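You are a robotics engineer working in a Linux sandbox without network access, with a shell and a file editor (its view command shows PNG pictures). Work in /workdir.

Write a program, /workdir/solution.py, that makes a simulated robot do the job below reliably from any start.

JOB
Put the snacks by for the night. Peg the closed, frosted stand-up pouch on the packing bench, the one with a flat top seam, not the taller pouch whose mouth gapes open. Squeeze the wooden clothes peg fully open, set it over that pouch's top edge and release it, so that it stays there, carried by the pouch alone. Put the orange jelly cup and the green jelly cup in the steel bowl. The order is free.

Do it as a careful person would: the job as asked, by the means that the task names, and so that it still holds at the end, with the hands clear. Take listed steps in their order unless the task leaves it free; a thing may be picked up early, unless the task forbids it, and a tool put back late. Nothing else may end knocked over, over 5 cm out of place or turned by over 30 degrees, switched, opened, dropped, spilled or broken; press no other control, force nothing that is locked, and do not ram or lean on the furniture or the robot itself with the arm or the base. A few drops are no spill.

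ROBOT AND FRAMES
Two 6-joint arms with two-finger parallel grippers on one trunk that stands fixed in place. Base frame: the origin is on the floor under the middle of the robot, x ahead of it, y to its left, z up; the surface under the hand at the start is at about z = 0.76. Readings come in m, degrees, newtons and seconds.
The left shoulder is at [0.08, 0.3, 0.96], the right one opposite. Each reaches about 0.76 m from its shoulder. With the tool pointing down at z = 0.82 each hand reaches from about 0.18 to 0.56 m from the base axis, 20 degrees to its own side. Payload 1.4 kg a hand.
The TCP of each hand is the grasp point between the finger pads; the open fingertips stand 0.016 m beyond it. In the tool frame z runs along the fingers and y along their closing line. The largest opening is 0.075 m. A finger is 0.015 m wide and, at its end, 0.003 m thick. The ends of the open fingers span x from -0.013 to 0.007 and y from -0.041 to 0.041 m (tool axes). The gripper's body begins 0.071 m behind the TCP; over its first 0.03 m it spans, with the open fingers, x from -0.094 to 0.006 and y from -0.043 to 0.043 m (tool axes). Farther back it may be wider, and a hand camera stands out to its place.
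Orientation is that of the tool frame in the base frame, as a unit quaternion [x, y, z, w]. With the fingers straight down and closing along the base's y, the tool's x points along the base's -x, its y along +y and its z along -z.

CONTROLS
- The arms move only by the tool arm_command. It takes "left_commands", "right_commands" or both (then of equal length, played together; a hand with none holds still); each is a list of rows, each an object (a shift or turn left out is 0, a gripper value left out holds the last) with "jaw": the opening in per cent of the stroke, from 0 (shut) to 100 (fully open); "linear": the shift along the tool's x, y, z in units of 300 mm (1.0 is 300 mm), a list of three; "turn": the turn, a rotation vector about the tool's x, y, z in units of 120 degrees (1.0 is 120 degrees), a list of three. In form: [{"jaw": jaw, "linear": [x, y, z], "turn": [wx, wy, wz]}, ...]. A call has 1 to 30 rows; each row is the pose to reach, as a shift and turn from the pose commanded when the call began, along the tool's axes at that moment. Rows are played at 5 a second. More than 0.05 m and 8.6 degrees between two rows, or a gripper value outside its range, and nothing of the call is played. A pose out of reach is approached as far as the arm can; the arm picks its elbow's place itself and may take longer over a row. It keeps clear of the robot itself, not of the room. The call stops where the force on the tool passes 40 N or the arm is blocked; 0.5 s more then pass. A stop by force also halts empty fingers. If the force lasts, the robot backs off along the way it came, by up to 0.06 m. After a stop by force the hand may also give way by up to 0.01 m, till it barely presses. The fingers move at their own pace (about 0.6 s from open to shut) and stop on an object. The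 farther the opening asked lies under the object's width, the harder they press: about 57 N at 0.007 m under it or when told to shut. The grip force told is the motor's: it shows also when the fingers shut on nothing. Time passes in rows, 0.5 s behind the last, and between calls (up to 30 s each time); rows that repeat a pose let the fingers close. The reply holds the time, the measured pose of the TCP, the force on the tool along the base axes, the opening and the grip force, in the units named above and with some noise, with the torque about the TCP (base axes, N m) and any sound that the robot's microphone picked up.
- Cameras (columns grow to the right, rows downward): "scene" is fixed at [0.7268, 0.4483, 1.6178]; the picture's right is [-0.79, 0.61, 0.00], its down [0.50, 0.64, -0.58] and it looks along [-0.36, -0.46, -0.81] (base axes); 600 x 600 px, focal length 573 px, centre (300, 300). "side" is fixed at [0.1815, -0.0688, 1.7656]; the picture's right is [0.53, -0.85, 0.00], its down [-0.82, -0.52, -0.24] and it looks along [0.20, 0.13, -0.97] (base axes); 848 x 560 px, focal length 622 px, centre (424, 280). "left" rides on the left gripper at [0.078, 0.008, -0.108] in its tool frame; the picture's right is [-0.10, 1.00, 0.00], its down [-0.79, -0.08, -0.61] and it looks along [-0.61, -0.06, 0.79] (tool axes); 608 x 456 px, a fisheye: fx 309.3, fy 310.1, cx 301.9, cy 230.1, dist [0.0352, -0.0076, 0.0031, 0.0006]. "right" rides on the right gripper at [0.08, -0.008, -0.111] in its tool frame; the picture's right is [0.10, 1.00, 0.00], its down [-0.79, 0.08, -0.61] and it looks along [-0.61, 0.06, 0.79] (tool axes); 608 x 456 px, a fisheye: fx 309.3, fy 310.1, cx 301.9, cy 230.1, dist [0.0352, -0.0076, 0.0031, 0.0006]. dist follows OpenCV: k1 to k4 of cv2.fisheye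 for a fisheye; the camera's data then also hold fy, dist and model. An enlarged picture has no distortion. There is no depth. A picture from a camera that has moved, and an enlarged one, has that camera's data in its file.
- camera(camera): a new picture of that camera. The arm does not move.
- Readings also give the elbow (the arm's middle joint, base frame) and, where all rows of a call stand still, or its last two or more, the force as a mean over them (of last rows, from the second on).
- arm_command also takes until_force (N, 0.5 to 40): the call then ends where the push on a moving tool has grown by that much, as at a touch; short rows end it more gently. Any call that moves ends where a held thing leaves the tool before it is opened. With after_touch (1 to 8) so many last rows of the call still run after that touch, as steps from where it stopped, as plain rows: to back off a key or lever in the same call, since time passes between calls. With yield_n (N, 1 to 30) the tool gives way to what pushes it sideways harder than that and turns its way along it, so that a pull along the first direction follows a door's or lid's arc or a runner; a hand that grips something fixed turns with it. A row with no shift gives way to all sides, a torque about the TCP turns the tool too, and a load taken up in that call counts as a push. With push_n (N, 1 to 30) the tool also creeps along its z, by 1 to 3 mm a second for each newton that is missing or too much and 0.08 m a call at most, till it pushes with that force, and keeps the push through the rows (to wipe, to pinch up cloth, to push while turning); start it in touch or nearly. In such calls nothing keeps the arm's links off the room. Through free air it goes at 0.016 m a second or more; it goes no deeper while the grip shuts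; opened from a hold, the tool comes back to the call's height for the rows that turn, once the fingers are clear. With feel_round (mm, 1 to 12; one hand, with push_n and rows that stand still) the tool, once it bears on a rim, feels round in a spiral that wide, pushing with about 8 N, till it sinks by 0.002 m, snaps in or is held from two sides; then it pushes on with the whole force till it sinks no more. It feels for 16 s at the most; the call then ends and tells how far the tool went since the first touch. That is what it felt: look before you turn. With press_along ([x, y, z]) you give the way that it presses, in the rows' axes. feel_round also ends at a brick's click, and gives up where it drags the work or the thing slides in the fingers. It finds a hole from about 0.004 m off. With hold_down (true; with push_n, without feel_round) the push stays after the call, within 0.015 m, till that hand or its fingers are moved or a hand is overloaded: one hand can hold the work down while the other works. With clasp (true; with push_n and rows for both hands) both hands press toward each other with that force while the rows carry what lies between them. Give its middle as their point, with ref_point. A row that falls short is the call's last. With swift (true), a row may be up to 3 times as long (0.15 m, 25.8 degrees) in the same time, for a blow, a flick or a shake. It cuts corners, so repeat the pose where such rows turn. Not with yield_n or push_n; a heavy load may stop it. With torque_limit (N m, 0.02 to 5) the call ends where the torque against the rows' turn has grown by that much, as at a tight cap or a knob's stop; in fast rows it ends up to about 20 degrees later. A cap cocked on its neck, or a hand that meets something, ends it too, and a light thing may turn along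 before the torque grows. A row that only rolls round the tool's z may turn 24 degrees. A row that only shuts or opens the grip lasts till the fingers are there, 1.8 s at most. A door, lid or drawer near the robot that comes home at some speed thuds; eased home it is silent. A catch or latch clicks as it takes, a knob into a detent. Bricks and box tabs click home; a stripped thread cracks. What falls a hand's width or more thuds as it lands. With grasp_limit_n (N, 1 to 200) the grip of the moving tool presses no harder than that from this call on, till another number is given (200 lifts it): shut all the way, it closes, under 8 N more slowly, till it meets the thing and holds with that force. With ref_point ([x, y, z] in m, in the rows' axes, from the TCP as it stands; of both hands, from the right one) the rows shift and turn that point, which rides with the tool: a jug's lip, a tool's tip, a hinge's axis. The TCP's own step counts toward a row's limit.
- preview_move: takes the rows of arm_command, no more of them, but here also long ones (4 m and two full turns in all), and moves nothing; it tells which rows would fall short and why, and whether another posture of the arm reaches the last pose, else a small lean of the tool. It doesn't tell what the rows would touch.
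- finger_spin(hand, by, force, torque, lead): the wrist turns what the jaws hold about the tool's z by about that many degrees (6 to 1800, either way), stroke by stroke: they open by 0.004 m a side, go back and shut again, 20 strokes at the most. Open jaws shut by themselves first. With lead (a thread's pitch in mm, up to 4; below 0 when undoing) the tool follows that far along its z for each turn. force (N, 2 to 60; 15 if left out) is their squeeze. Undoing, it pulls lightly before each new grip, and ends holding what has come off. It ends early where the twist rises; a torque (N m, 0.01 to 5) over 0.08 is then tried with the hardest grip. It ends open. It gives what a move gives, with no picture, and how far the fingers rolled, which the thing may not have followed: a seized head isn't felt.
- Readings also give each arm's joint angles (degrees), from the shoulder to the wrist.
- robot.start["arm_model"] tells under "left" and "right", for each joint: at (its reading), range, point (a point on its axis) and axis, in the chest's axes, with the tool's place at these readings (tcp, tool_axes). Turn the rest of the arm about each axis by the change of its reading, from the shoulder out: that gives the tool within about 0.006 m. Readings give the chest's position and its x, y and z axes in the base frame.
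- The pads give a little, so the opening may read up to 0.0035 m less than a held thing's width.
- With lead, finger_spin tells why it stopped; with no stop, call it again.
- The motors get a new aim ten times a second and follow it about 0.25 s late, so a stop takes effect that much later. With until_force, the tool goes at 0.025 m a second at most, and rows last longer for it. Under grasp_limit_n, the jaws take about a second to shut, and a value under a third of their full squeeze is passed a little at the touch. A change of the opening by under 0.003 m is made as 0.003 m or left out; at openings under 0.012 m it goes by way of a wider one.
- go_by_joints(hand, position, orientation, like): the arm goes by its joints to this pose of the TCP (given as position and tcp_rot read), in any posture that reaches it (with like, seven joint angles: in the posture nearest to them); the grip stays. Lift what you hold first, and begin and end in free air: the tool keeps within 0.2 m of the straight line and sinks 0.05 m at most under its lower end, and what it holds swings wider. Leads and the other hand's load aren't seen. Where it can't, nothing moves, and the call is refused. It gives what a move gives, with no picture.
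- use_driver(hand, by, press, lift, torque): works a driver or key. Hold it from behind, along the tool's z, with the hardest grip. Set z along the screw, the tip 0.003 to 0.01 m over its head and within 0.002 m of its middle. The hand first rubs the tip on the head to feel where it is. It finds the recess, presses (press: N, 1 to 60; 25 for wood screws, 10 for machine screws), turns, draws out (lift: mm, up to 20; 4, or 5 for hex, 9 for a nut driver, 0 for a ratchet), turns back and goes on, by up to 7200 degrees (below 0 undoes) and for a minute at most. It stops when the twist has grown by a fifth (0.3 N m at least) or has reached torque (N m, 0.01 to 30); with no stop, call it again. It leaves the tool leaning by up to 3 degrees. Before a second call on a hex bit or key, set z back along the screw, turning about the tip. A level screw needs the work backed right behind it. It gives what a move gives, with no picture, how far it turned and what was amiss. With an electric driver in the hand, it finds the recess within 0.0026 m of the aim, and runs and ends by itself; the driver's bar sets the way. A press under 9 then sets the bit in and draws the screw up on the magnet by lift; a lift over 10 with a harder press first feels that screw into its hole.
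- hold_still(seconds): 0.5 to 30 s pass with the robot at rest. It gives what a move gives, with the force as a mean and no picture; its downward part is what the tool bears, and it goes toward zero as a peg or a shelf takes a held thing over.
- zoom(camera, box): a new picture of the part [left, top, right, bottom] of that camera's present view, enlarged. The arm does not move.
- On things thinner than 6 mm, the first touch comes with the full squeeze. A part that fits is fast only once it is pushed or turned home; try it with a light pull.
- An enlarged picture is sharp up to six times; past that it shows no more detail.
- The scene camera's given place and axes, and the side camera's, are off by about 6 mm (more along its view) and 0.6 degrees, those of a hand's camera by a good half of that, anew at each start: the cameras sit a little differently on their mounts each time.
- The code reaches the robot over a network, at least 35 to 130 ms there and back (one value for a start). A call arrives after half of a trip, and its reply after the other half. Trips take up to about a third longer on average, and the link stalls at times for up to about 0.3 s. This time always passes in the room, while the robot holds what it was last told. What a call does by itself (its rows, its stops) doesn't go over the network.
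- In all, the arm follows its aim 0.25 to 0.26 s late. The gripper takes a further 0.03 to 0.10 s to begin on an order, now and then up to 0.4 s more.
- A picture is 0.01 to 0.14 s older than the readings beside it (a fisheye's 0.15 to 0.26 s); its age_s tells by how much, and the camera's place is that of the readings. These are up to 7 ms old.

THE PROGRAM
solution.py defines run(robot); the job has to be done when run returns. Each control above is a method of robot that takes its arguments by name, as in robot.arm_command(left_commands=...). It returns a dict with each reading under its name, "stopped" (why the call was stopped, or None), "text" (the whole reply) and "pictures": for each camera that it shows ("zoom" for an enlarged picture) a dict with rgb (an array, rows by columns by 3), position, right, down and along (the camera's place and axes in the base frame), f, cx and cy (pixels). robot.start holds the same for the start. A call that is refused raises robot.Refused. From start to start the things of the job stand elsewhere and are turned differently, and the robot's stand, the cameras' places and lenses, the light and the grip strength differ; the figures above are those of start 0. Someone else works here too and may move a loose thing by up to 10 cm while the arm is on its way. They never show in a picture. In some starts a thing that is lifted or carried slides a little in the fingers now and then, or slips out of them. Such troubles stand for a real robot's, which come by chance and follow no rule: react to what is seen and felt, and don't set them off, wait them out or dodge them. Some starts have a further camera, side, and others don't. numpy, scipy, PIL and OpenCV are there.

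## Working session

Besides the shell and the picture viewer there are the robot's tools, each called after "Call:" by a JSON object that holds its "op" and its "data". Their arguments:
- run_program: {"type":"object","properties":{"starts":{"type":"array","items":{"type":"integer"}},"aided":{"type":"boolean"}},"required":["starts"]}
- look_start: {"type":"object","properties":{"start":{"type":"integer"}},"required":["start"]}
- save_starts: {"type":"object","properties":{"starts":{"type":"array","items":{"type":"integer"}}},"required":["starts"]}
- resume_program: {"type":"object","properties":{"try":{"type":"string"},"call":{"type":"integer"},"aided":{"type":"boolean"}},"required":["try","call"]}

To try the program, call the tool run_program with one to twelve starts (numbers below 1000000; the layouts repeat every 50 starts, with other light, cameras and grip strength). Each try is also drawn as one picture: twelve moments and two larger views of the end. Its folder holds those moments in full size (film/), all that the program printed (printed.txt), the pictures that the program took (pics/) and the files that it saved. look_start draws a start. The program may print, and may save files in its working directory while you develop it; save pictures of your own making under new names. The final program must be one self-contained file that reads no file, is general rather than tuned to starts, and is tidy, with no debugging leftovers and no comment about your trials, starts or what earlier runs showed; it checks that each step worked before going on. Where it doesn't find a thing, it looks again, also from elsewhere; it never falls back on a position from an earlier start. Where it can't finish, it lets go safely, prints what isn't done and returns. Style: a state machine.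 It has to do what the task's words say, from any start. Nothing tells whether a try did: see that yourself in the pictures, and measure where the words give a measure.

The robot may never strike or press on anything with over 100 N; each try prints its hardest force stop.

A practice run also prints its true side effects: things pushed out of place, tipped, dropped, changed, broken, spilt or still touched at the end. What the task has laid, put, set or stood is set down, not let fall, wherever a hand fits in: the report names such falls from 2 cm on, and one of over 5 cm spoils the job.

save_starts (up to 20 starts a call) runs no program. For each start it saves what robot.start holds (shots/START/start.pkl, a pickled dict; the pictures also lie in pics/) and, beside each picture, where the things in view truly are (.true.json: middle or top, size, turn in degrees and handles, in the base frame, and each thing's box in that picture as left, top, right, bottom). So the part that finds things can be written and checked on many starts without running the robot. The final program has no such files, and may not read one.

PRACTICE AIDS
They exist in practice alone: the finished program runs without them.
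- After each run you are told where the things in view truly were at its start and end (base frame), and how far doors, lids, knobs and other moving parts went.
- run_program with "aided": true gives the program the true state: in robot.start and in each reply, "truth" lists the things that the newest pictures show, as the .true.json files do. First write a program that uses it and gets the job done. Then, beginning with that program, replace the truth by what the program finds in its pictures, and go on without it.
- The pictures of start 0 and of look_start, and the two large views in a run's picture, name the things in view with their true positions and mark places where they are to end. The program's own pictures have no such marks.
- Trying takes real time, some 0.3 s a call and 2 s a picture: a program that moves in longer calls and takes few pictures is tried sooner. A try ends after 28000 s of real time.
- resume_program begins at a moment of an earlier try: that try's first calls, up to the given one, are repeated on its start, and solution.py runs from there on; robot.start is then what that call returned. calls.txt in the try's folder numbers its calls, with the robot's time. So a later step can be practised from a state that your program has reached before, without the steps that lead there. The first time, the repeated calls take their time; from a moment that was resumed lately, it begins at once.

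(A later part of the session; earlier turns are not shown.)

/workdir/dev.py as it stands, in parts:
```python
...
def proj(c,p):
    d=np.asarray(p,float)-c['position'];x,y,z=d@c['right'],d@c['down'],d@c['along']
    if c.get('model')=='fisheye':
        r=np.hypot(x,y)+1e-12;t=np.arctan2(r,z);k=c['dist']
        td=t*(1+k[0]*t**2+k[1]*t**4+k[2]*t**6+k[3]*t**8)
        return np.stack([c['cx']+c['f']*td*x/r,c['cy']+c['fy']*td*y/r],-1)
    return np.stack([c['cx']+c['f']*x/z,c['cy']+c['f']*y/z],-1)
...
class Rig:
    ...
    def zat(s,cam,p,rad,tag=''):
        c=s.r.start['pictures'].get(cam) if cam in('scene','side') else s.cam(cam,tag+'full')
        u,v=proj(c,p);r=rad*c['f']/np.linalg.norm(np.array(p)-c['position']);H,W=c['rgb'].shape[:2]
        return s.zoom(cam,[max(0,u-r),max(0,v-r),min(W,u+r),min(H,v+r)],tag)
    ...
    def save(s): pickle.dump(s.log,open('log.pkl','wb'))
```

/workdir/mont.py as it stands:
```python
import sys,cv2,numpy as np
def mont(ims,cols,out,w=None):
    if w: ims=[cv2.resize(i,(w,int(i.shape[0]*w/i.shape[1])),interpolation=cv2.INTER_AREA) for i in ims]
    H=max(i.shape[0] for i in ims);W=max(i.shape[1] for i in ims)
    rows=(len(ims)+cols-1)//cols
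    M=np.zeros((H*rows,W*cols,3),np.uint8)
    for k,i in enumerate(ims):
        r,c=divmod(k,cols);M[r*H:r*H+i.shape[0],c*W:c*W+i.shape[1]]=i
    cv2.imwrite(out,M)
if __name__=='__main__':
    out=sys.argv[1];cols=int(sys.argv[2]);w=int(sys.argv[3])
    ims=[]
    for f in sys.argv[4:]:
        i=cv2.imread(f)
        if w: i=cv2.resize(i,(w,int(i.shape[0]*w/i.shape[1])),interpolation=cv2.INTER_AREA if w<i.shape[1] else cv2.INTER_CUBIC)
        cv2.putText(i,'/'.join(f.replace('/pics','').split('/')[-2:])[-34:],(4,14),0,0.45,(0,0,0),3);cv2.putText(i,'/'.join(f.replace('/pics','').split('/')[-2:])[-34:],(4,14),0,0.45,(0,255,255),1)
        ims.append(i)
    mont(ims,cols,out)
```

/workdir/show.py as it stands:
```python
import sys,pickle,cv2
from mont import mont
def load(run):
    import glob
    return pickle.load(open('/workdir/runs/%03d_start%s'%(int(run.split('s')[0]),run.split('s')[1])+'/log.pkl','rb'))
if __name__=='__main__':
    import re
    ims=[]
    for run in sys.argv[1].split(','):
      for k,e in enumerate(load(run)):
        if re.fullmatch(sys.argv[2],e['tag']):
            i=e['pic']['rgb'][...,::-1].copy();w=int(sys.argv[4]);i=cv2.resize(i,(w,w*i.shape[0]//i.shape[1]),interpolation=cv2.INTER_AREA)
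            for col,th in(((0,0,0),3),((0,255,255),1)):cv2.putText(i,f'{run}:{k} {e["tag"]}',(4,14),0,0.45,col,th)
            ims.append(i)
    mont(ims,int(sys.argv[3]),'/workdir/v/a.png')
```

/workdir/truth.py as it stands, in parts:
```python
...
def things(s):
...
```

View /workdir/v/a.png

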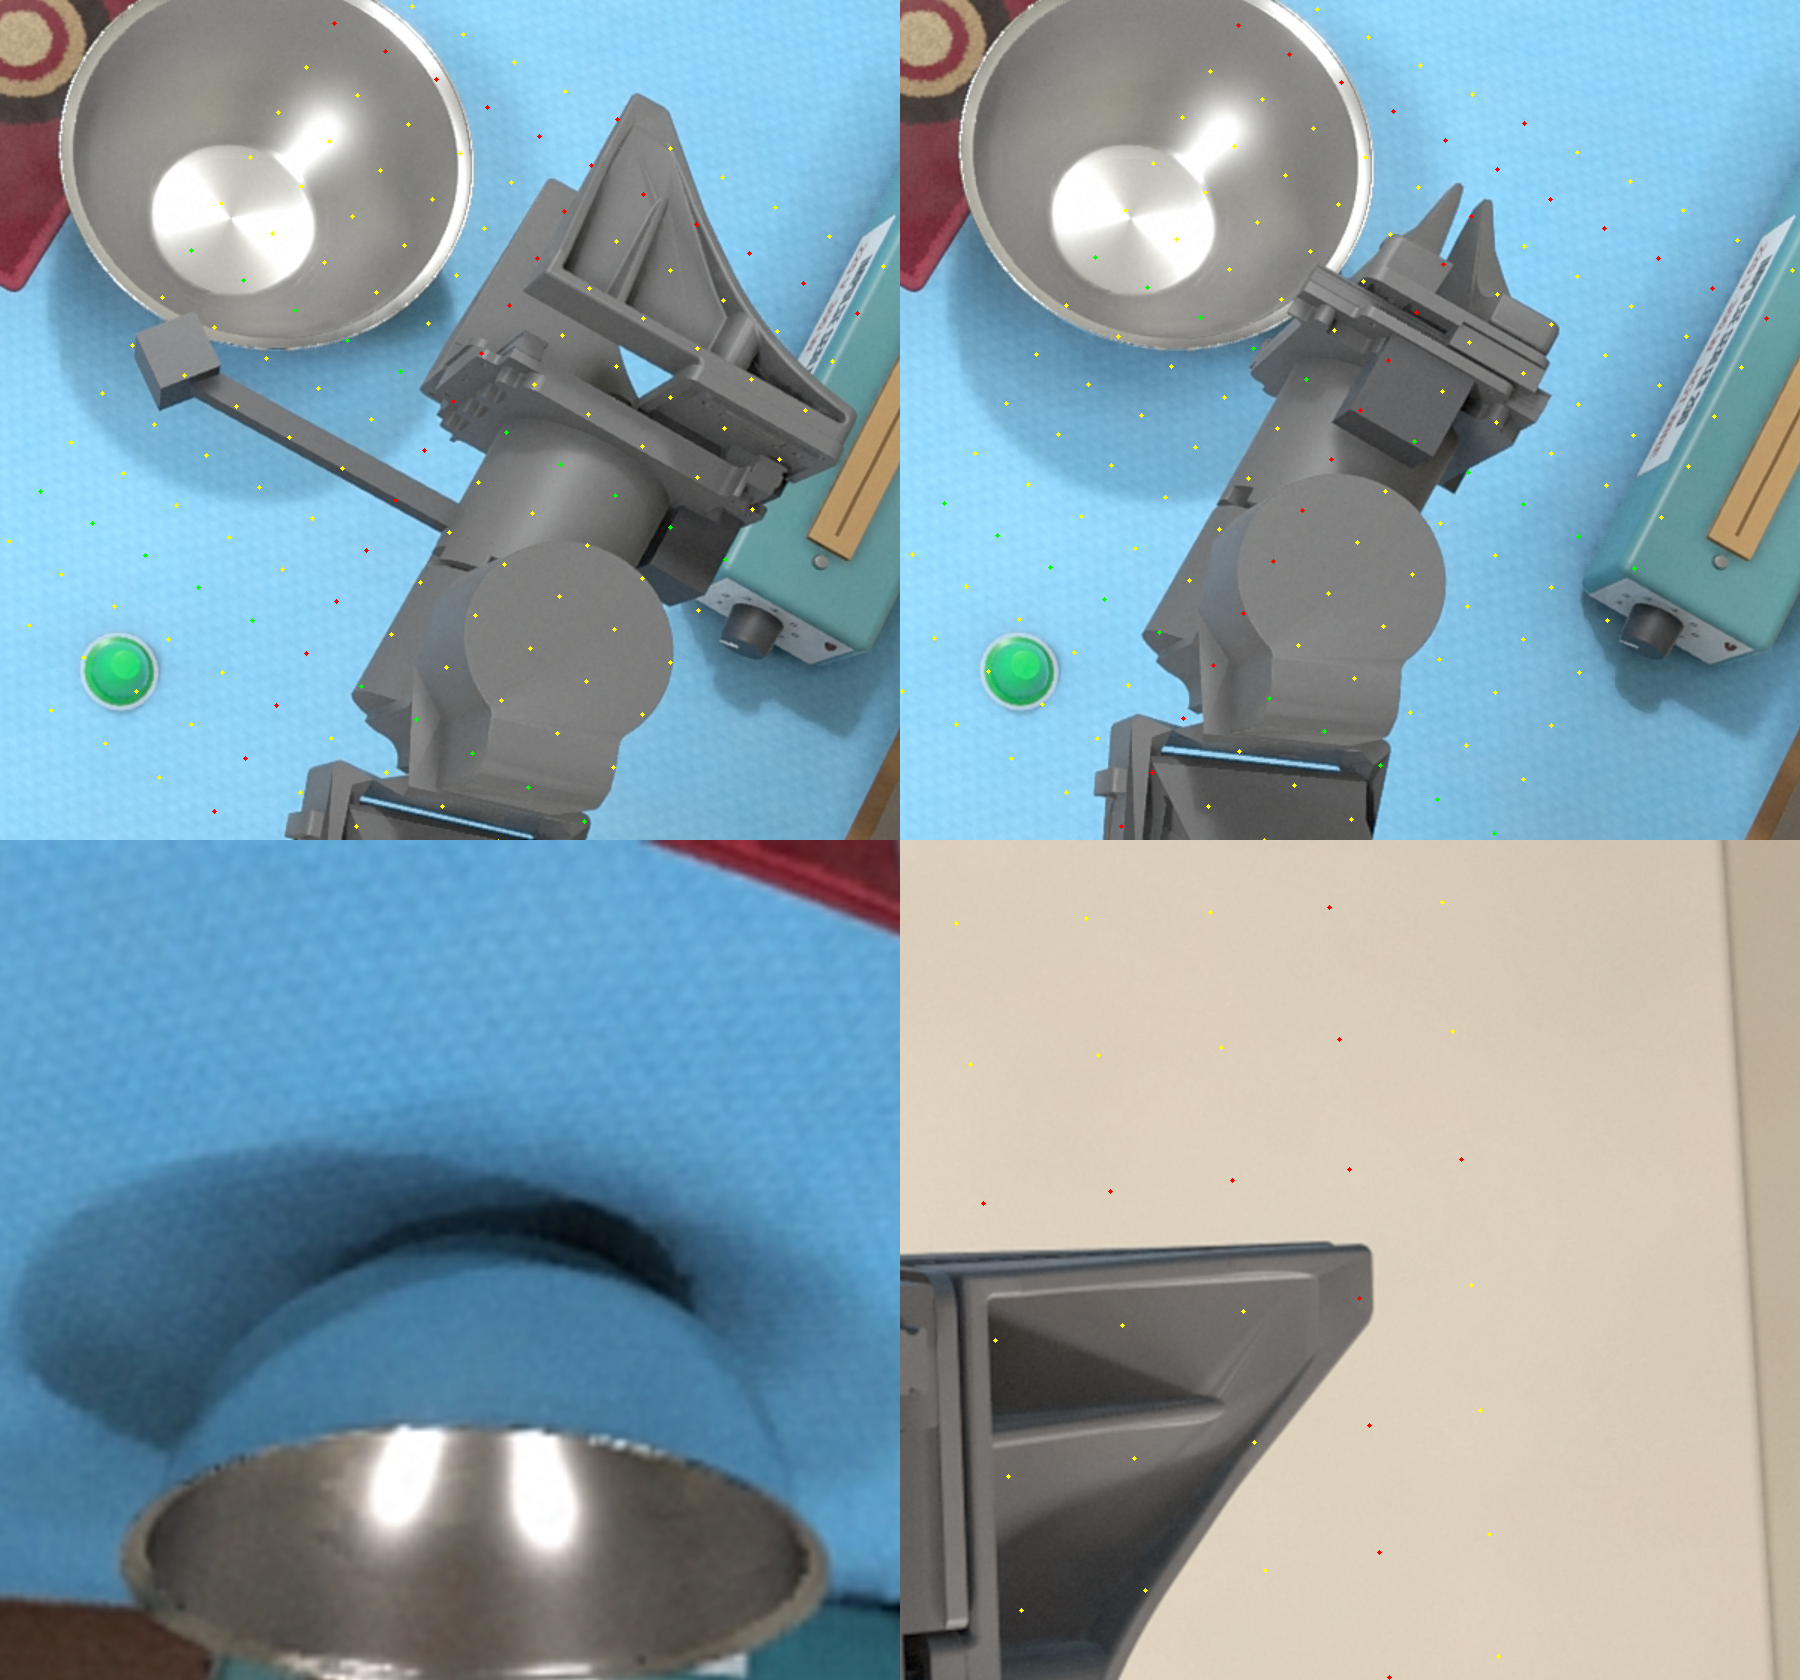

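```bash
cd /workdir; cat > t2.py <<'E'
from dev import *;from truth import *
import pickle
rows={}
for s in range(20):
    d=pickle.load(open(f'shots/{s}/start.pkl','rb'));T=things(s)
    cups=sorted(T['jelly cup'],key=lambda t:t['centre'][1])
    se=np.array(T['heat sealer'][0]['centre'])
    pts={'green':cups[0]['centre'],'orange':cups[1]['centre'],'peg':np.array(T['clothes peg'][0]['centre'])+[0,0,.008],'rolls':np.array(T['green wafer roll pouch'][0]['centre'])+[0,0,0.01],'bowl':T['steel mixing bowl'][0]['centre'],'teal':se+[-0.12,0.02,0.0],'table':[0.45,-0.05,0.76],'mat':se+[-0.07,0.5,-0.05]}
    for cam,c in d['pictures'].items():
        hsv=cv2.cvtColor(c['rgb'].astype(np.float32)/255,cv2.COLOR_RGB2HSV);H,W=hsv.shape[:2]
        for k,p in pts.items():
            u,v=proj(c,p).astype(int)
            if not(12<u<W-12 and 12<v<H-12):continue
            r=10 if cam in('scene','side') else 11
            w=hsv[v-r:v+r,u-r:u+r].reshape(-1,3);h=w[:,0]
            lo,hi={'green':(100,170),'orange':(5,50),'peg':(15,60),'rolls':(55,110),'bowl':(-1,361),'teal':(160,197),'table':(185,225),'mat':(320,361)}[k]
            m=(h>lo)&(h<hi)&((w[:,1]>0.2)|(k=='bowl'))&(w[:,2]>0.15)
            if m.sum()>25: rows.setdefault(k,[]).append(np.median(w[m],0))
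for k,v in rows.items():
    v=np.array(v);print(k,len(v),*[np.percentile(v[:,i],[0,5,50,95,100]).round(2) for i in range(3)])
E
python3 t2.py; python3 mont.py v/a.png 4 450 shots/{13,14,15,16,17,18,19}/pics/000_scene.png shots/{4,13,15,18,19}/pics/000_side.png
```

```text
green 60 [136.   140.68 145.99 148.29 155.11] [0.49 0.7  0.81 0.87 0.9 ] [0.38 0.41 0.54 0.68 0.76]
orange 58 [22.62 23.58 27.72 30.23 31.82] [0.44 0.47 0.58 0.74 0.79] [0.26 0.33 0.53 0.67 0.69]
peg 62 [32.43 33.95 36.55 39.3  48.29] [0.26 0.31 0.37 0.41 0.43] [0.33 0.69 0.83 0.92 1.  ]
rolls 66 [ 78.99  81.32  86.42  92.48 102.86] [0.36 0.4  0.44 0.51 0.55] [0.35 0.44 0.6  0.7  0.8 ]
bowl 76 [ 20.    30.    45.   205.55 278.91] [0.   0.02 0.11 0.55 0.6 ] [0.16 0.18 0.45 0.73 1.  ]
teal 42 [173.57 174.75 183.19 189.51 195.  ] [0.29 0.33 0.44 0.48 0.5 ] [0.21 0.29 0.41 0.53 0.55]
table 80 [198.71 200.78 202.8  204.49 205.5 ] [0.47 0.48 0.52 0.56 0.59] [0.6  0.75 0.85 0.95 1.  ]
mat 45 [349.5  353.17 356.   358.13 358.29] [0.51 0.53 0.59 0.64 0.67] [0.23 0.28 0.34 0.44 0.47]
```

View /workdir/v/a.png

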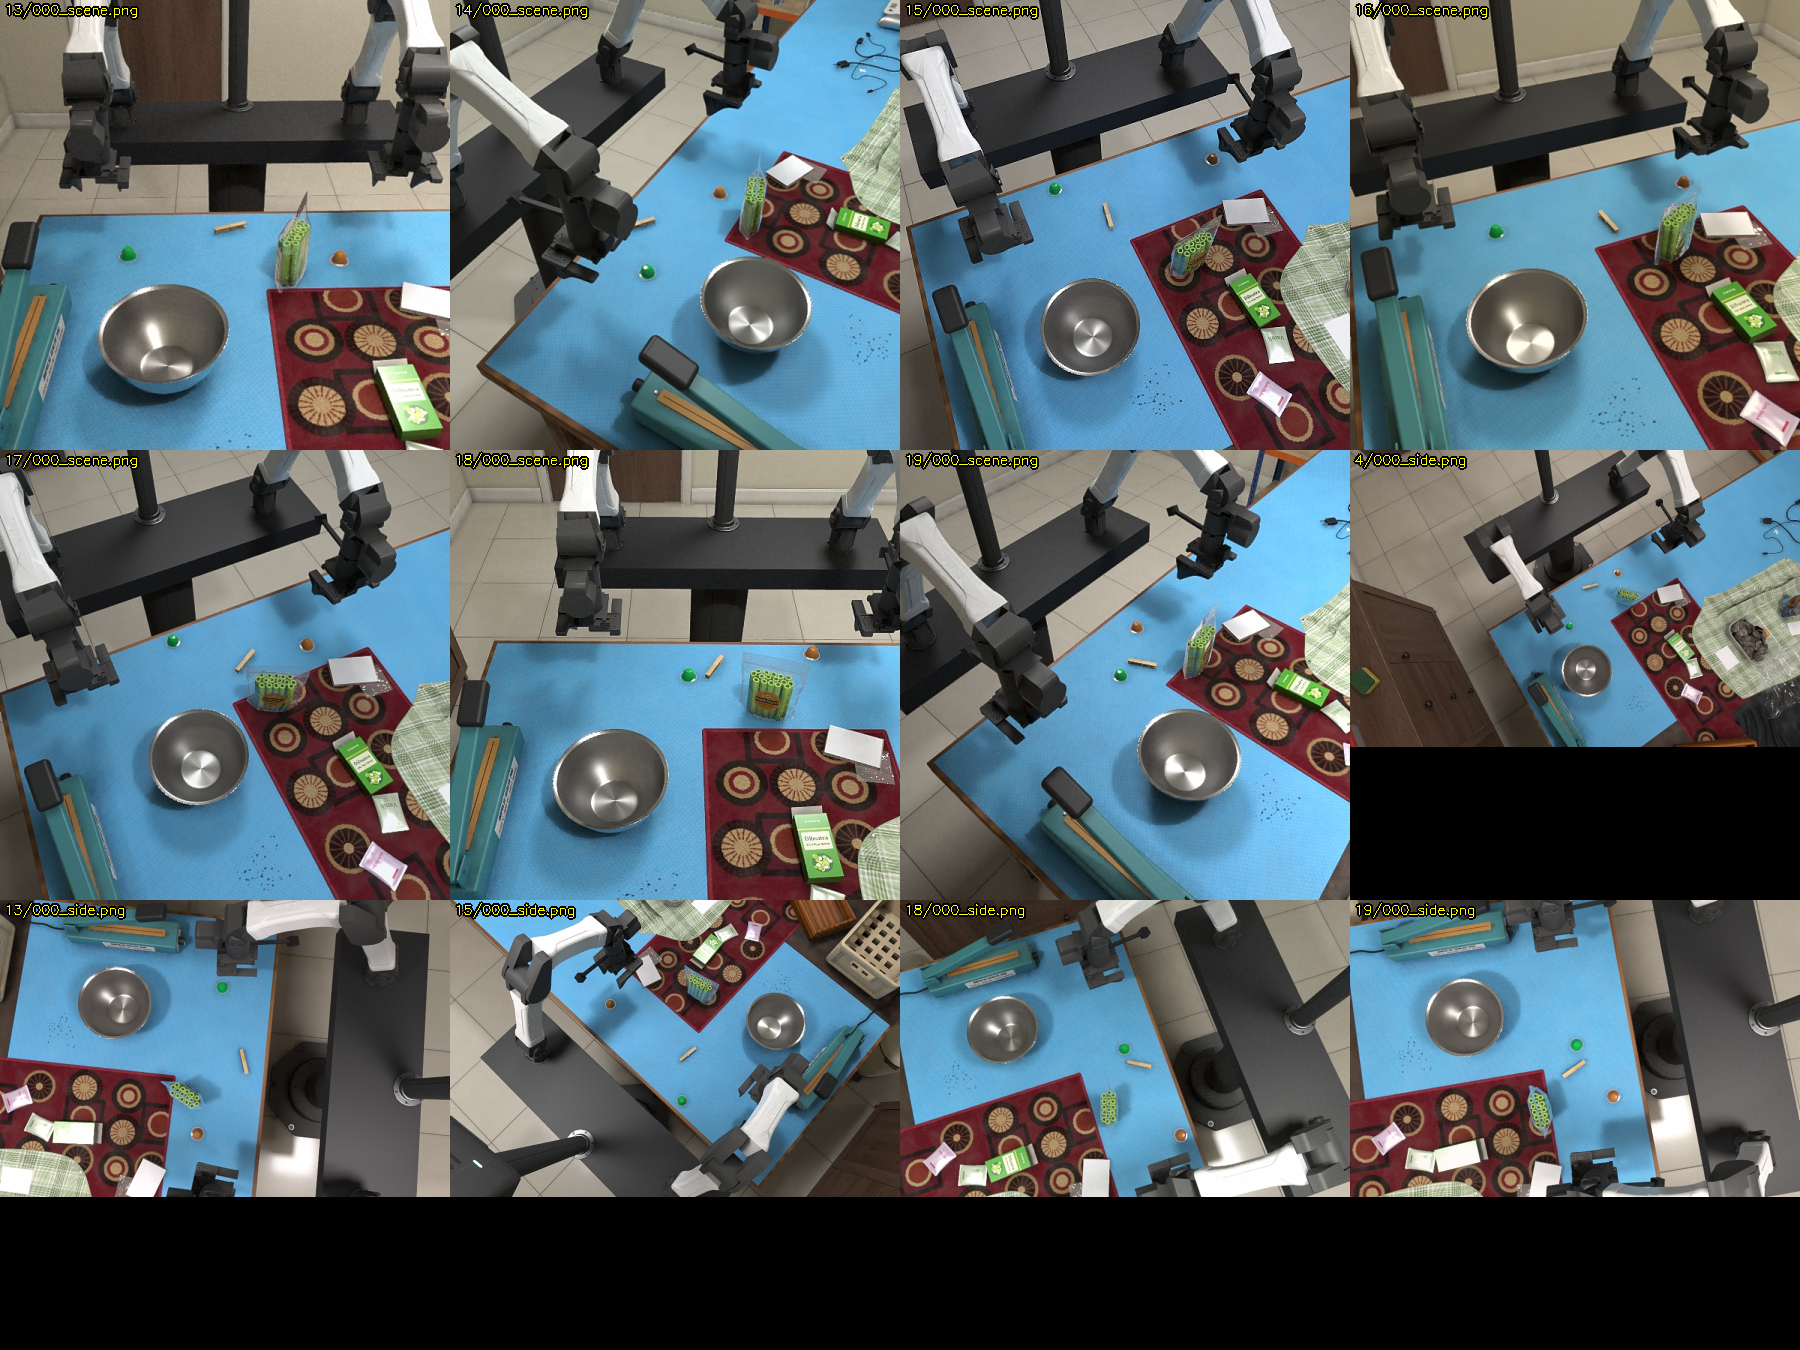

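```bash
cd /workdir; cat > solution.py <<'E'
import sys;sys.path.insert(0,'/workdir')
from dev import *
def run(robot):
    g=Rig(robot);T=list(g.truth)
    for cam in('scene','side'):
        for t in T:
            c=np.array(t['centre'])
            if t['name']=='green wafer roll pouch': g.zat(cam,c+[0,0,0.04],0.085,'pouch')
            if t['name']=='clothes peg': g.zat(cam,c,0.07,'peg')
            if t['name']=='jelly cup' and cam=='scene': g.zat(cam,c,0.07,'cup')
    g.save()
E
```

```text
(no output)
```

Call:
{"op": "run_program", "data": {"starts": [0,2,3,4,7,13,15,18], "aided": true}}

```text
start 0: the program ran to its end; ended at 1 s after 6 calls; force stops 0; side effects: none; picture: runs/007_start0/film.png
truly, at the start (base frame, m): clothes peg jaw middle [0.34, 0.041, 0.769], turned to -0.0 degrees (shut 0.0, open 12.0); clothes peg middle [0.34, 0.036, 0.763], turned 86.0 degrees; green wafer roll pouch middle [0.479, 0.111, 0.84], turned -2.0 degrees; jelly cup middle [0.464, 0.33, 0.771], turned -63.0 degrees; steel mixing bowl middle [0.628, -0.046, 0.805], turned 6.0 degrees; jelly cup middle [0.389, -0.115, 0.771], turned -42.0 degrees; sealer timer dial middle [0.561, -0.365, 0.791], turned to 0.0 degrees (shut 0.0, open 240.0); memo pad middle [0.579, 0.33, 0.764], turned -110.0 degrees; clear wrapper middle [0.621, 0.361, 0.76], its own corners [[0.588, 0.399, 0.76], [0.58, 0.33, 0.76], [0.655, 0.322, 0.76], [0.662, 0.391, 0.76]], 100% lying open; sealer arm middle [0.713, -0.37, 0.902], turned to -0.0 degrees (shut 0.0, open 20.0); heat sealer middle [0.73, -0.37, 0.809], turned -90.0 degrees; tea carton flap middle [0.727, 0.212, 0.768], turned to 52.0 degrees (shut 0.0, open 88.0); foil tea packet middle [0.795, 0.217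, 0.77], turned 94.0 degrees; tea carton middle [0.793, 0.217, 0.772], turned 94.0 degrees
truly, at the end (base frame, m): clothes peg jaw middle [0.34, 0.041, 0.769], turned to -0.0 degrees (shut 0.0, open 12.0); clothes peg middle [0.34, 0.036, 0.763], turned 86.0 degrees; green wafer roll pouch middle [0.479, 0.111, 0.84], turned -2.0 degrees; jelly cup middle [0.464, 0.33, 0.771], turned -63.0 degrees; steel mixing bowl middle [0.628, -0.046, 0.805], turned 6.0 degrees; jelly cup middle [0.389, -0.115, 0.771], turned -42.0 degrees; sealer timer dial middle [0.561, -0.365, 0.791], turned to 0.0 degrees (shut 0.0, open 240.0); memo pad middle [0.579, 0.33, 0.764], turned -110.0 degrees; clear wrapper middle [0.621, 0.361, 0.76], its own corners [[0.588, 0.399, 0.76], [0.58, 0.33, 0.76], [0.655, 0.322, 0.76], [0.662, 0.391, 0.76]], 100% lying open; sealer arm middle [0.713, -0.37, 0.902], turned to -0.0 degrees (shut 0.0, open 20.0); heat sealer middle [0.73, -0.37, 0.809], turned -90.0 degrees; tea carton flap middle [0.727, 0.212, 0.768], turned to 52.0 degrees (shut 0.0, open 88.0); foil tea packet middle [0.795, 0.217, 0.77], turned 94.0 degrees; tea carton middle [0.793, 0.217, 0.772], turned 94.0 degrees
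truly, parts that move: clothes peg jaw turns from 0 (shut) to 12 (open) degrees: -0 at the start, -0 to -0 on the way, -0 at the end; sealer timer dial turns from 0 (shut) to 240 (open) degrees: 0 at the start, 0 to 0 on the way, 0 at the end; sealer arm turns from 0 (shut) to 20 (open) degrees: -0 at the start, -0 to -0 on the way, -0 at the end; tea carton flap turns from 0 (shut) to 88 (open) degrees: 52 at the start, 52 to 52 on the way, 52 at the end

start 2: the program ran to its end; ended at 1 s after 6 calls; force stops 0; side effects: none; picture: runs/007_start2/film.png
truly, at the start (base frame, m): clothes peg jaw middle [0.345, -0.034, 0.769], turned to -0.0 degrees (shut 0.0, open 12.0); clothes peg middle [0.346, -0.039, 0.763], turned 107.0 degrees; green wafer roll pouch middle [0.472, 0.147, 0.84], turned -160.0 degrees; jelly cup middle [0.359, 0.264, 0.771], turned -56.0 degrees; steel mixing bowl middle [0.7, -0.151, 0.805], turned -155.0 degrees; jelly cup middle [0.453, -0.053, 0.771], turned -3.0 degrees; memo pad middle [0.579, 0.28, 0.764], turned -110.0 degrees; sealer timer dial middle [0.561, -0.415, 0.791], turned to 0.0 degrees (shut 0.0, open 240.0); clear wrapper middle [0.621, 0.311, 0.76], its own corners [[0.588, 0.349, 0.76], [0.58, 0.28, 0.76], [0.655, 0.272, 0.76], [0.662, 0.341, 0.76]], 100% lying open; sealer arm middle [0.713, -0.42, 0.902], turned to -0.0 degrees (shut 0.0, open 20.0); heat sealer middle [0.73, -0.42, 0.809], turned -90.0 degrees; tea carton flap middle [0.727, 0.162, 0.768], turned to 52.0 degrees (shut 0.0, open 88.0); foil tea packet middle [0.795, 0.167, 0.77], turned 94.0 degrees; tea carton middle [0.793, 0.167, 0.772], turned 94.0 degrees
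truly, at the end (base frame, m): clothes peg jaw middle [0.345, -0.034, 0.769], turned to -0.0 degrees (shut 0.0, open 12.0); clothes peg middle [0.346, -0.039, 0.763], turned 107.0 degrees; green wafer roll pouch middle [0.472, 0.147, 0.84], turned -160.0 degrees; jelly cup middle [0.359, 0.264, 0.771], turned -56.0 degrees; steel mixing bowl middle [0.7, -0.151, 0.805], turned -155.0 degrees; jelly cup middle [0.453, -0.053, 0.771], turned -3.0 degrees; memo pad middle [0.579, 0.28, 0.764], turned -110.0 degrees; sealer timer dial middle [0.561, -0.415, 0.791], turned to 0.0 degrees (shut 0.0, open 240.0); clear wrapper middle [0.621, 0.311, 0.76], its own corners [[0.588, 0.349, 0.76], [0.58, 0.28, 0.76], [0.655, 0.272, 0.76], [0.662, 0.341, 0.76]], 100% lying open; sealer arm middle [0.713, -0.42, 0.902], turned to -0.0 degrees (shut 0.0, open 20.0); heat sealer middle [0.73, -0.42, 0.809], turned -90.0 degrees; tea carton flap middle [0.727, 0.162, 0.768], turned to 52.0 degrees (shut 0.0, open 88.0); foil tea packet middle [0.795, 0.167, 0.77], turned 94.0 degrees; tea carton middle [0.793, 0.167, 0.772], turned 94.0 degrees
truly, parts that move: clothes peg jaw turns from 0 (shut) to 12 (open) degrees: -0 at the start, -0 to -0 on the way, -0 at the end; sealer timer dial turns from 0 (shut) to 240 (open) degrees: 0 at the start, 0 to 0 on the way, 0 at the end; sealer arm turns from 0 (shut) to 20 (open) degrees: -0 at the start, -0 to -0 on the way, -0 at the end; tea carton flap turns from 0 (shut) to 88 (open) degrees: 52 at the start, 52 to 52 on the way, 52 at the end

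start 3: the program ran to its end; ended at 1 s after 6 calls; force stops 0; side effects: none; picture: runs/007_start3/film.png
truly, at the start (base frame, m): clothes peg jaw middle [0.36, 0.077, 0.769], turned to -0.0 degrees (shut 0.0, open 12.0); clothes peg middle [0.357, 0.081, 0.763], turned -47.0 degrees; green wafer roll pouch middle [0.578, 0.104, 0.84], turned 11.0 degrees; jelly cup middle [0.331, 0.185, 0.771], turned 170.0 degrees; steel mixing bowl middle [0.692, -0.184, 0.805], turned -106.0 degrees; jelly cup middle [0.451, -0.254, 0.771], turned 132.0 degrees; memo pad middle [0.579, 0.23, 0.764], turned -110.0 degrees; sealer timer dial middle [0.561, -0.465, 0.791], turned to 0.0 degrees (shut 0.0, open 240.0); clear wrapper middle [0.621, 0.261, 0.76], its own corners [[0.588, 0.299, 0.76], [0.58, 0.23, 0.76], [0.655, 0.222, 0.76], [0.662, 0.291, 0.76]], 100% lying open; sealer arm middle [0.713, -0.47, 0.902], turned to -0.0 degrees (shut 0.0, open 20.0); heat sealer middle [0.73, -0.47, 0.809], turned -90.0 degrees; tea carton flap middle [0.727, 0.112, 0.768], turned to 52.0 degrees (shut 0.0, open 88.0)
truly, at the end (base frame, m): clothes peg jaw middle [0.36, 0.077, 0.769], turned to -0.0 degrees (shut 0.0, open 12.0); clothes peg middle [0.357, 0.081, 0.763], turned -47.0 degrees; green wafer roll pouch middle [0.578, 0.104, 0.84], turned 11.0 degrees; jelly cup middle [0.331, 0.185, 0.771], turned 170.0 degrees; steel mixing bowl middle [0.692, -0.184, 0.805], turned -106.0 degrees; jelly cup middle [0.451, -0.254, 0.771], turned 132.0 degrees; memo pad middle [0.579, 0.23, 0.764], turned -110.0 degrees; sealer timer dial middle [0.561, -0.465, 0.791], turned to 0.0 degrees (shut 0.0, open 240.0); clear wrapper middle [0.621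, 0.261, 0.76], its own corners [[0.588, 0.299, 0.76], [0.58, 0.23, 0.76], [0.655, 0.222, 0.76], [0.662, 0.291, 0.76]], 100% lying open; sealer arm middle [0.713, -0.47, 0.902], turned to -0.0 degrees (shut 0.0, open 20.0); heat sealer middle [0.73, -0.47, 0.809], turned -90.0 degrees; tea carton flap middle [0.727, 0.112, 0.768], turned to 52.0 degrees (shut 0.0, open 88.0)
truly, parts that move: clothes peg jaw turns from 0 (shut) to 12 (open) degrees: -0 at the start, -0 to -0 on the way, -0 at the end; sealer timer dial turns from 0 (shut) to 240 (open) degrees: 0 at the start, 0 to 0 on the way, 0 at the end; sealer arm turns from 0 (shut) to 20 (open) degrees: -0 at the start, -0 to -0 on the way, -0 at the end; tea carton flap turns from 0 (shut) to 88 (open) degrees: 52 at the start, 52 to 52 on the way, 52 at the end

start 4: the program ran to its end; ended at 1 s after 6 calls; force stops 0; side effects: none; picture: runs/007_start4/film.png
truly, at the start (base frame, m): clothes peg jaw middle [0.404, -0.055, 0.769], turned to -0.0 degrees (shut 0.0, open 12.0); clothes peg middle [0.402, -0.06, 0.763], turned 71.0 degrees; green wafer roll pouch middle [0.537, 0.041, 0.84], turned -139.0 degrees; jelly cup middle [0.416, 0.087, 0.771], turned -106.0 degrees; steel mixing bowl middle [0.702, -0.278, 0.805], turned -27.0 degrees; jelly cup middle [0.507, -0.241, 0.771], turned 6.0 degrees; memo pad middle [0.629, 0.23, 0.764], turned -110.0 degrees; sealer timer dial middle [0.611, -0.465, 0.791], turned to 0.0 degrees (shut 0.0, open 240.0); clear wrapper middle [0.671, 0.261, 0.76], its own corners [[0.638, 0.299, 0.76], [0.63, 0.23, 0.76], [0.705, 0.222, 0.76], [0.712, 0.291, 0.76]], 100% lying open; sealer arm middle [0.763, -0.47, 0.902], turned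 to -0.0 degrees (shut 0.0, open 20.0); heat sealer middle [0.78, -0.47, 0.809], turned -90.0 degrees; tea carton flap middle [0.777, 0.112, 0.768], turned to 52.0 degrees (shut 0.0, open 88.0)
truly, at the end (base frame, m): clothes peg jaw middle [0.404, -0.055, 0.769], turned to -0.0 degrees (shut 0.0, open 12.0); clothes peg middle [0.402, -0.06, 0.763], turned 71.0 degrees; green wafer roll pouch middle [0.537, 0.041, 0.84], turned -139.0 degrees; jelly cup middle [0.416, 0.087, 0.771], turned -106.0 degrees; steel mixing bowl middle [0.702, -0.278, 0.805], turned -27.0 degrees; jelly cup middle [0.507, -0.241, 0.771], turned 6.0 degrees; memo pad middle [0.629, 0.23, 0.764], turned -110.0 degrees; sealer timer dial middle [0.611, -0.465, 0.791], turned to 0.0 degrees (shut 0.0, open 240.0); clear wrapper middle [0.671, 0.261, 0.76], its own corners [[0.638, 0.299, 0.76], [0.63, 0.23, 0.76], [0.705, 0.222, 0.76], [0.712, 0.291, 0.76]], 100% lying open; sealer arm middle [0.763, -0.47, 0.902], turned to -0.0 degrees (shut 0.0, open 20.0); heat sealer middle [0.78, -0.47, 0.809], turned -90.0 degrees; tea carton flap middle [0.777, 0.112, 0.768], turned to 52.0 degrees (shut 0.0, open 88.0)
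truly, parts that move: clothes peg jaw turns from 0 (shut) to 12 (open) degrees: -0 at the start, -0 to -0 on the way, -0 at the end; sealer timer dial turns from 0 (shut) to 240 (open) degrees: 0 at the start, 0 to 0 on the way, 0 at the end; sealer arm turns from 0 (shut) to 20 (open) degrees: -0 at the start, -0 to -0 on the way, -0 at the end; tea carton flap turns from 0 (shut) to 88 (open) degrees: 52 at the start, 52 to 52 on the way, 52 at the end

start 7: the program ran to its end; ended at 1 s after 6 calls; force stops 0; side effects: none; picture: runs/007_start7/film.png
truly, at the start (base frame, m): clothes peg jaw middle [0.363, 0.069, 0.769], turned to -0.0 degrees (shut 0.0, open 12.0); clothes peg middle [0.367, 0.071, 0.763], turned -151.0 degrees; green wafer roll pouch middle [0.485, 0.106, 0.84], turned 63.0 degrees; jelly cup middle [0.306, 0.134, 0.771], turned -79.0 degrees; steel mixing bowl middle [0.578, -0.192, 0.805], turned -129.0 degrees; jelly cup middle [0.354, -0.072, 0.771], turned -92.0 degrees; memo pad middle [0.579, 0.28, 0.764], turned -110.0 degrees; sealer timer dial middle [0.561, -0.415, 0.791], turned to 0.0 degrees (shut 0.0, open 240.0); clear wrapper middle [0.621, 0.311, 0.76], its own corners [[0.588, 0.349, 0.76], [0.58, 0.28, 0.76], [0.655, 0.272, 0.76], [0.662, 0.341, 0.76]], 100% lying open; sealer arm middle [0.713, -0.42, 0.902], turned to -0.0 degrees (shut 0.0, open 20.0); heat sealer middle [0.73, -0.42, 0.809], turned -90.0 degrees; tea carton flap middle [0.727, 0.162, 0.768], turned to 52.0 degrees (shut 0.0, open 88.0); foil tea packet middle [0.795, 0.167, 0.77], turned 94.0 degrees; tea carton middle [0.793, 0.167, 0.772], turned 94.0 degrees
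truly, at the end (base frame, m): clothes peg jaw middle [0.363, 0.069, 0.769], turned to -0.0 degrees (shut 0.0, open 12.0); clothes peg middle [0.367, 0.071, 0.763], turned -151.0 degrees; green wafer roll pouch middle [0.485, 0.106, 0.84], turned 63.0 degrees; jelly cup middle [0.306, 0.134, 0.771], turned -79.0 degrees; steel mixing bowl middle [0.578, -0.192, 0.805], turned -129.0 degrees; jelly cup middle [0.354, -0.072, 0.771], turned -92.0 degrees; memo pad middle [0.579, 0.28, 0.764], turned -110.0 degrees; sealer timer dial middle [0.561, -0.415, 0.791], turned to 0.0 degrees (shut 0.0, open 240.0); clear wrapper middle [0.621, 0.311, 0.76], its own corners [[0.588, 0.349, 0.76], [0.58, 0.28, 0.76], [0.655, 0.272, 0.76], [0.662, 0.341, 0.76]], 100% lying open; sealer arm middle [0.713, -0.42, 0.902], turned to -0.0 degrees (shut 0.0, open 20.0); heat sealer middle [0.73, -0.42, 0.809], turned -90.0 degrees; tea carton flap middle [0.727, 0.162, 0.768], turned to 52.0 degrees (shut 0.0, open 88.0); foil tea packet middle [0.795, 0.167, 0.77], turned 94.0 degrees; tea carton middle [0.793, 0.167, 0.772], turned 94.0 degrees
truly, parts that move: clothes peg jaw turns from 0 (shut) to 12 (open) degrees: -0 at the start, -0 to -0 on the way, -0 at the end; sealer timer dial turns from 0 (shut) to 240 (open) degrees: 0 at the start, 0 to 0 on the way, 0 at the end; sealer arm turns from 0 (shut) to 20 (open) degrees: -0 at the start, -0 to -0 on the way, -0 at the end; tea carton flap turns from 0 (shut) to 88 (open) degrees: 52 at the start, 52 to 52 on the way, 52 at the end

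start 13: the program ran to its end; ended at 1 s after 6 calls; force stops 0; side effects: none; picture: runs/007_start13/film.png
truly, at the start (base frame, m): clothes peg jaw middle [0.394, -0.039, 0.769], turned to -0.0 degrees (shut 0.0, open 12.0); clothes peg middle [0.392, -0.034, 0.763], turned -71.0 degrees; green wafer roll pouch middle [0.541, 0.08, 0.84], turned -28.0 degrees; jelly cup middle [0.502, 0.185, 0.771], turned 155.0 degrees; steel mixing bowl middle [0.761, -0.149, 0.805], turned -120.0 degrees; jelly cup middle [0.478, -0.247, 0.771], turned 105.0 degrees; sealer timer dial middle [0.611, -0.365, 0.791], turned to 0.0 degrees (shut 0.0, open 240.0); memo pad middle [0.629, 0.33, 0.764], turned -110.0 degrees; clear wrapper middle [0.671, 0.361, 0.76], its own corners [[0.638, 0.399, 0.76], [0.63, 0.33, 0.76], [0.705, 0.322, 0.76], [0.712, 0.391, 0.76]], 100% lying open; sealer arm middle [0.763, -0.37, 0.902], turned to -0.0 degrees (shut 0.0, open 20.0); heat sealer middle [0.78, -0.37, 0.809], turned -90.0 degrees; tea carton flap middle [0.777, 0.212, 0.768], turned to 52.0 degrees (shut 0.0, open 88.0)
truly, at the end (base frame, m): clothes peg jaw middle [0.394, -0.039, 0.769], turned to -0.0 degrees (shut 0.0, open 12.0); clothes peg middle [0.392, -0.034, 0.763], turned -71.0 degrees; green wafer roll pouch middle [0.541, 0.08, 0.84], turned -28.0 degrees; jelly cup middle [0.502, 0.185, 0.771], turned 155.0 degrees; steel mixing bowl middle [0.761, -0.149, 0.805], turned -120.0 degrees; jelly cup middle [0.478, -0.247, 0.771], turned 105.0 degrees; sealer timer dial middle [0.611, -0.365, 0.791], turned to 0.0 degrees (shut 0.0, open 240.0); memo pad middle [0.629, 0.33, 0.764], turned -110.0 degrees; clear wrapper middle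 [0.671, 0.361, 0.76], its own corners [[0.638, 0.399, 0.76], [0.63, 0.33, 0.76], [0.705, 0.322, 0.76], [0.712, 0.391, 0.76]], 100% lying open; sealer arm middle [0.763, -0.37, 0.902], turned to -0.0 degrees (shut 0.0, open 20.0); heat sealer middle [0.78, -0.37, 0.809], turned -90.0 degrees; tea carton flap middle [0.777, 0.212, 0.768], turned to 52.0 degrees (shut 0.0, open 88.0)
truly, parts that move: clothes peg jaw turns from 0 (shut) to 12 (open) degrees: -0 at the start, -0 to -0 on the way, -0 at the end; sealer timer dial turns from 0 (shut) to 240 (open) degrees: 0 at the start, 0 to 0 on the way, 0 at the end; sealer arm turns from 0 (shut) to 20 (open) degrees: -0 at the start, -0 to -0 on the way, -0 at the end; tea carton flap turns from 0 (shut) to 88 (open) degrees: 52 at the start, 52 to 52 on the way, 52 at the end

start 15: the program ran to its end; ended at 1 s after 6 calls; force stops 0; side effects: none; picture: runs/007_start15/film.png
truly, at the start (base frame, m): clothes peg jaw middle [0.395, -0.043, 0.769], turned to -0.0 degrees (shut 0.0, open 12.0); clothes peg middle [0.4, -0.044, 0.763], turned 172.0 degrees; green wafer roll pouch middle [0.597, 0.082, 0.84], turned 99.0 degrees; jelly cup middle [0.346, 0.289, 0.771], turned 157.0 degrees; steel mixing bowl middle [0.67, -0.193, 0.805], turned 73.0 degrees; jelly cup middle [0.266, -0.139, 0.771], turned 14.0 degrees; memo pad middle [0.529, 0.28, 0.764], turned -110.0 degrees; sealer timer dial middle [0.511, -0.415, 0.791], turned to 0.0 degrees (shut 0.0, open 240.0); clear wrapper middle [0.571, 0.311, 0.76], its own corners [[0.538, 0.349, 0.76], [0.53, 0.28, 0.76], [0.605, 0.272, 0.76], [0.612, 0.341, 0.76]], 100% lying open; sealer arm middle [0.663, -0.42, 0.902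], turned to -0.0 degrees (shut 0.0, open 20.0); heat sealer middle [0.68, -0.42, 0.809], turned -90.0 degrees; tea carton flap middle [0.677, 0.162, 0.768], turned to 52.0 degrees (shut 0.0, open 88.0); foil tea packet middle [0.745, 0.167, 0.77], turned 94.0 degrees; tea carton middle [0.743, 0.167, 0.772], turned 94.0 degrees; spiral biscuit middle [0.802, 0.413, 0.791], turned 128.0 degrees; spiral biscuit middle [0.807, 0.387, 0.777], turned 137.0 degrees
truly, at the end (base frame, m): clothes peg jaw middle [0.395, -0.043, 0.769], turned to -0.0 degrees (shut 0.0, open 12.0); clothes peg middle [0.4, -0.044, 0.763], turned 172.0 degrees; green wafer roll pouch middle [0.597, 0.082, 0.84], turned 99.0 degrees; jelly cup middle [0.346, 0.289, 0.771], turned 157.0 degrees; steel mixing bowl middle [0.67, -0.193, 0.805], turned 73.0 degrees; jelly cup middle [0.266, -0.139, 0.771], turned 14.0 degrees; memo pad middle [0.529, 0.28, 0.764], turned -110.0 degrees; sealer timer dial middle [0.511, -0.415, 0.791], turned to 0.0 degrees (shut 0.0, open 240.0); clear wrapper middle [0.571, 0.311, 0.76], its own corners [[0.538, 0.349, 0.76], [0.53, 0.28, 0.76], [0.605, 0.272, 0.76], [0.612, 0.341, 0.76]], 100% lying open; sealer arm middle [0.663, -0.42, 0.902], turned to -0.0 degrees (shut 0.0, open 20.0); heat sealer middle [0.68, -0.42, 0.809], turned -90.0 degrees; tea carton flap middle [0.677, 0.162, 0.768], turned to 52.0 degrees (shut 0.0, open 88.0); foil tea packet middle [0.745, 0.167, 0.77], turned 94.0 degrees; tea carton middle [0.743, 0.167, 0.772], turned 94.0 degrees; spiral biscuit middle [0.802, 0.413, 0.791], turned 128.0 degrees; spiral biscuit middle [0.807, 0.387, 0.777], turned 137.0 degrees
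truly, parts that move: clothes peg jaw turns from 0 (shut) to 12 (open) degrees: -0 at the start, -0 to -0 on the way, -0 at the end; sealer timer dial turns from 0 (shut) to 240 (open) degrees: 0 at the start, 0 to 0 on the way, 0 at the end; sealer arm turns from 0 (shut) to 20 (open) degrees: -0 at the start, -0 to -0 on the way, -0 at the end; tea carton flap turns from 0 (shut) to 88 (open) degrees: 52 at the start, 52 to 52 on the way, 52 at the end

start 18: the program ran to its end; ended at 1 s after 6 calls; force stops 0; side effects: none; picture: runs/007_start18/film.png
truly, at the start (base frame, m): clothes peg jaw middle [0.416, -0.041, 0.769], turned to -0.0 degrees (shut 0.0, open 12.0); clothes peg middle [0.412, -0.039, 0.763], turned -31.0 degrees; green wafer roll pouch middle [0.536, 0.065, 0.84], turned 71.0 degrees; jelly cup middle [0.365, 0.192, 0.771], turned 28.0 degrees; steel mixing bowl middle [0.752, -0.238, 0.805], turned -132.0 degrees; jelly cup middle [0.438, -0.099, 0.771], turned 165.0 degrees; memo pad middle [0.629, 0.23, 0.764], turned -110.0 degrees; sealer timer dial middle [0.611, -0.465, 0.791], turned to 0.0 degrees (shut 0.0, open 240.0); clear wrapper middle [0.671, 0.261, 0.76], its own corners [[0.638, 0.299, 0.76], [0.63, 0.23, 0.76], [0.705, 0.222, 0.76], [0.712, 0.291, 0.76]], 100% lying open; sealer arm middle [0.763, -0.47, 0.902], turned to -0.0 degrees (shut 0.0, open 20.0); heat sealer middle [0.78, -0.47, 0.809], turned -90.0 degrees; tea carton flap middle [0.777, 0.112, 0.768], turned to 52.0 degrees (shut 0.0, open 88.0)
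truly, at the end (base frame, m): clothes peg jaw middle [0.416, -0.041, 0.769], turned to -0.0 degrees (shut 0.0, open 12.0); clothes peg middle [0.412, -0.039, 0.763], turned -31.0 degrees; green wafer roll pouch middle [0.536, 0.065, 0.84], turned 71.0 degrees; jelly cup middle [0.365, 0.192, 0.771], turned 28.0 degrees; steel mixing bowl middle [0.752, -0.238, 0.805], turned -132.0 degrees; jelly cup middle [0.438, -0.099, 0.771], turned 165.0 degrees; memo pad middle [0.629, 0.23, 0.764], turned -110.0 degrees; sealer timer dial middle [0.611, -0.465, 0.791], turned to 0.0 degrees (shut 0.0, open 240.0); clear wrapper middle [0.671, 0.261, 0.76], its own corners [[0.638, 0.299, 0.76], [0.63, 0.23, 0.76], [0.705, 0.222, 0.76], [0.712, 0.291, 0.76]], 100% lying open; sealer arm middle [0.763, -0.47, 0.902], turned to -0.0 degrees (shut 0.0, open 20.0); heat sealer middle [0.78, -0.47, 0.809], turned -90.0 degrees; tea carton flap middle [0.777, 0.112, 0.768], turned to 52.0 degrees (shut 0.0, open 88.0)
truly, parts that move: clothes peg jaw turns from 0 (shut) to 12 (open) degrees: -0 at the start, -0 to -0 on the way, -0 at the end; sealer timer dial turns from 0 (shut) to 240 (open) degrees: 0 at the start, 0 to 0 on the way, 0 at the end; sealer arm turns from 0 (shut) to 20 (open) degrees: -0 at the start, -0 to -0 on the way, -0 at the end; tea carton flap turns from 0 (shut) to 88 (open) degrees: 52 at the start, 52 to 52 on the way, 52 at the end
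```

```bash
cd /workdir; cat > t3.py <<'E'
from show import load
from dev import *;from truth import *;from mont import mont
ims=[]
for s in(0,2,3,4,7,13,15,18):
    t=things(s)['green wafer roll pouch'][0];y=np.radians(t['yaw']);R=Ro.from_rotvec([0,0,y]).as_matrix();c0=np.array(t['centre'])
    for e in load(f'7s{s}'):
        if e['tag']!='pouch':continue
        a,b=np.meshgrid(np.arange(-75,75,1/3),np.arange(-40,40,1/3))
        P=np.stack([a/1000,b/1000,0*a+0.03],-1)@R.T+c0
        uv=proj(e['pic'],P).astype(np.float32)
        ims.append(cv2.remap(e['pic']['rgb'][...,::-1],uv[...,0],uv[...,1],cv2.INTER_LINEAR))
mont(ims,4,'v/a.png')
E
python3 t3.py
```

```text
(no output)
```

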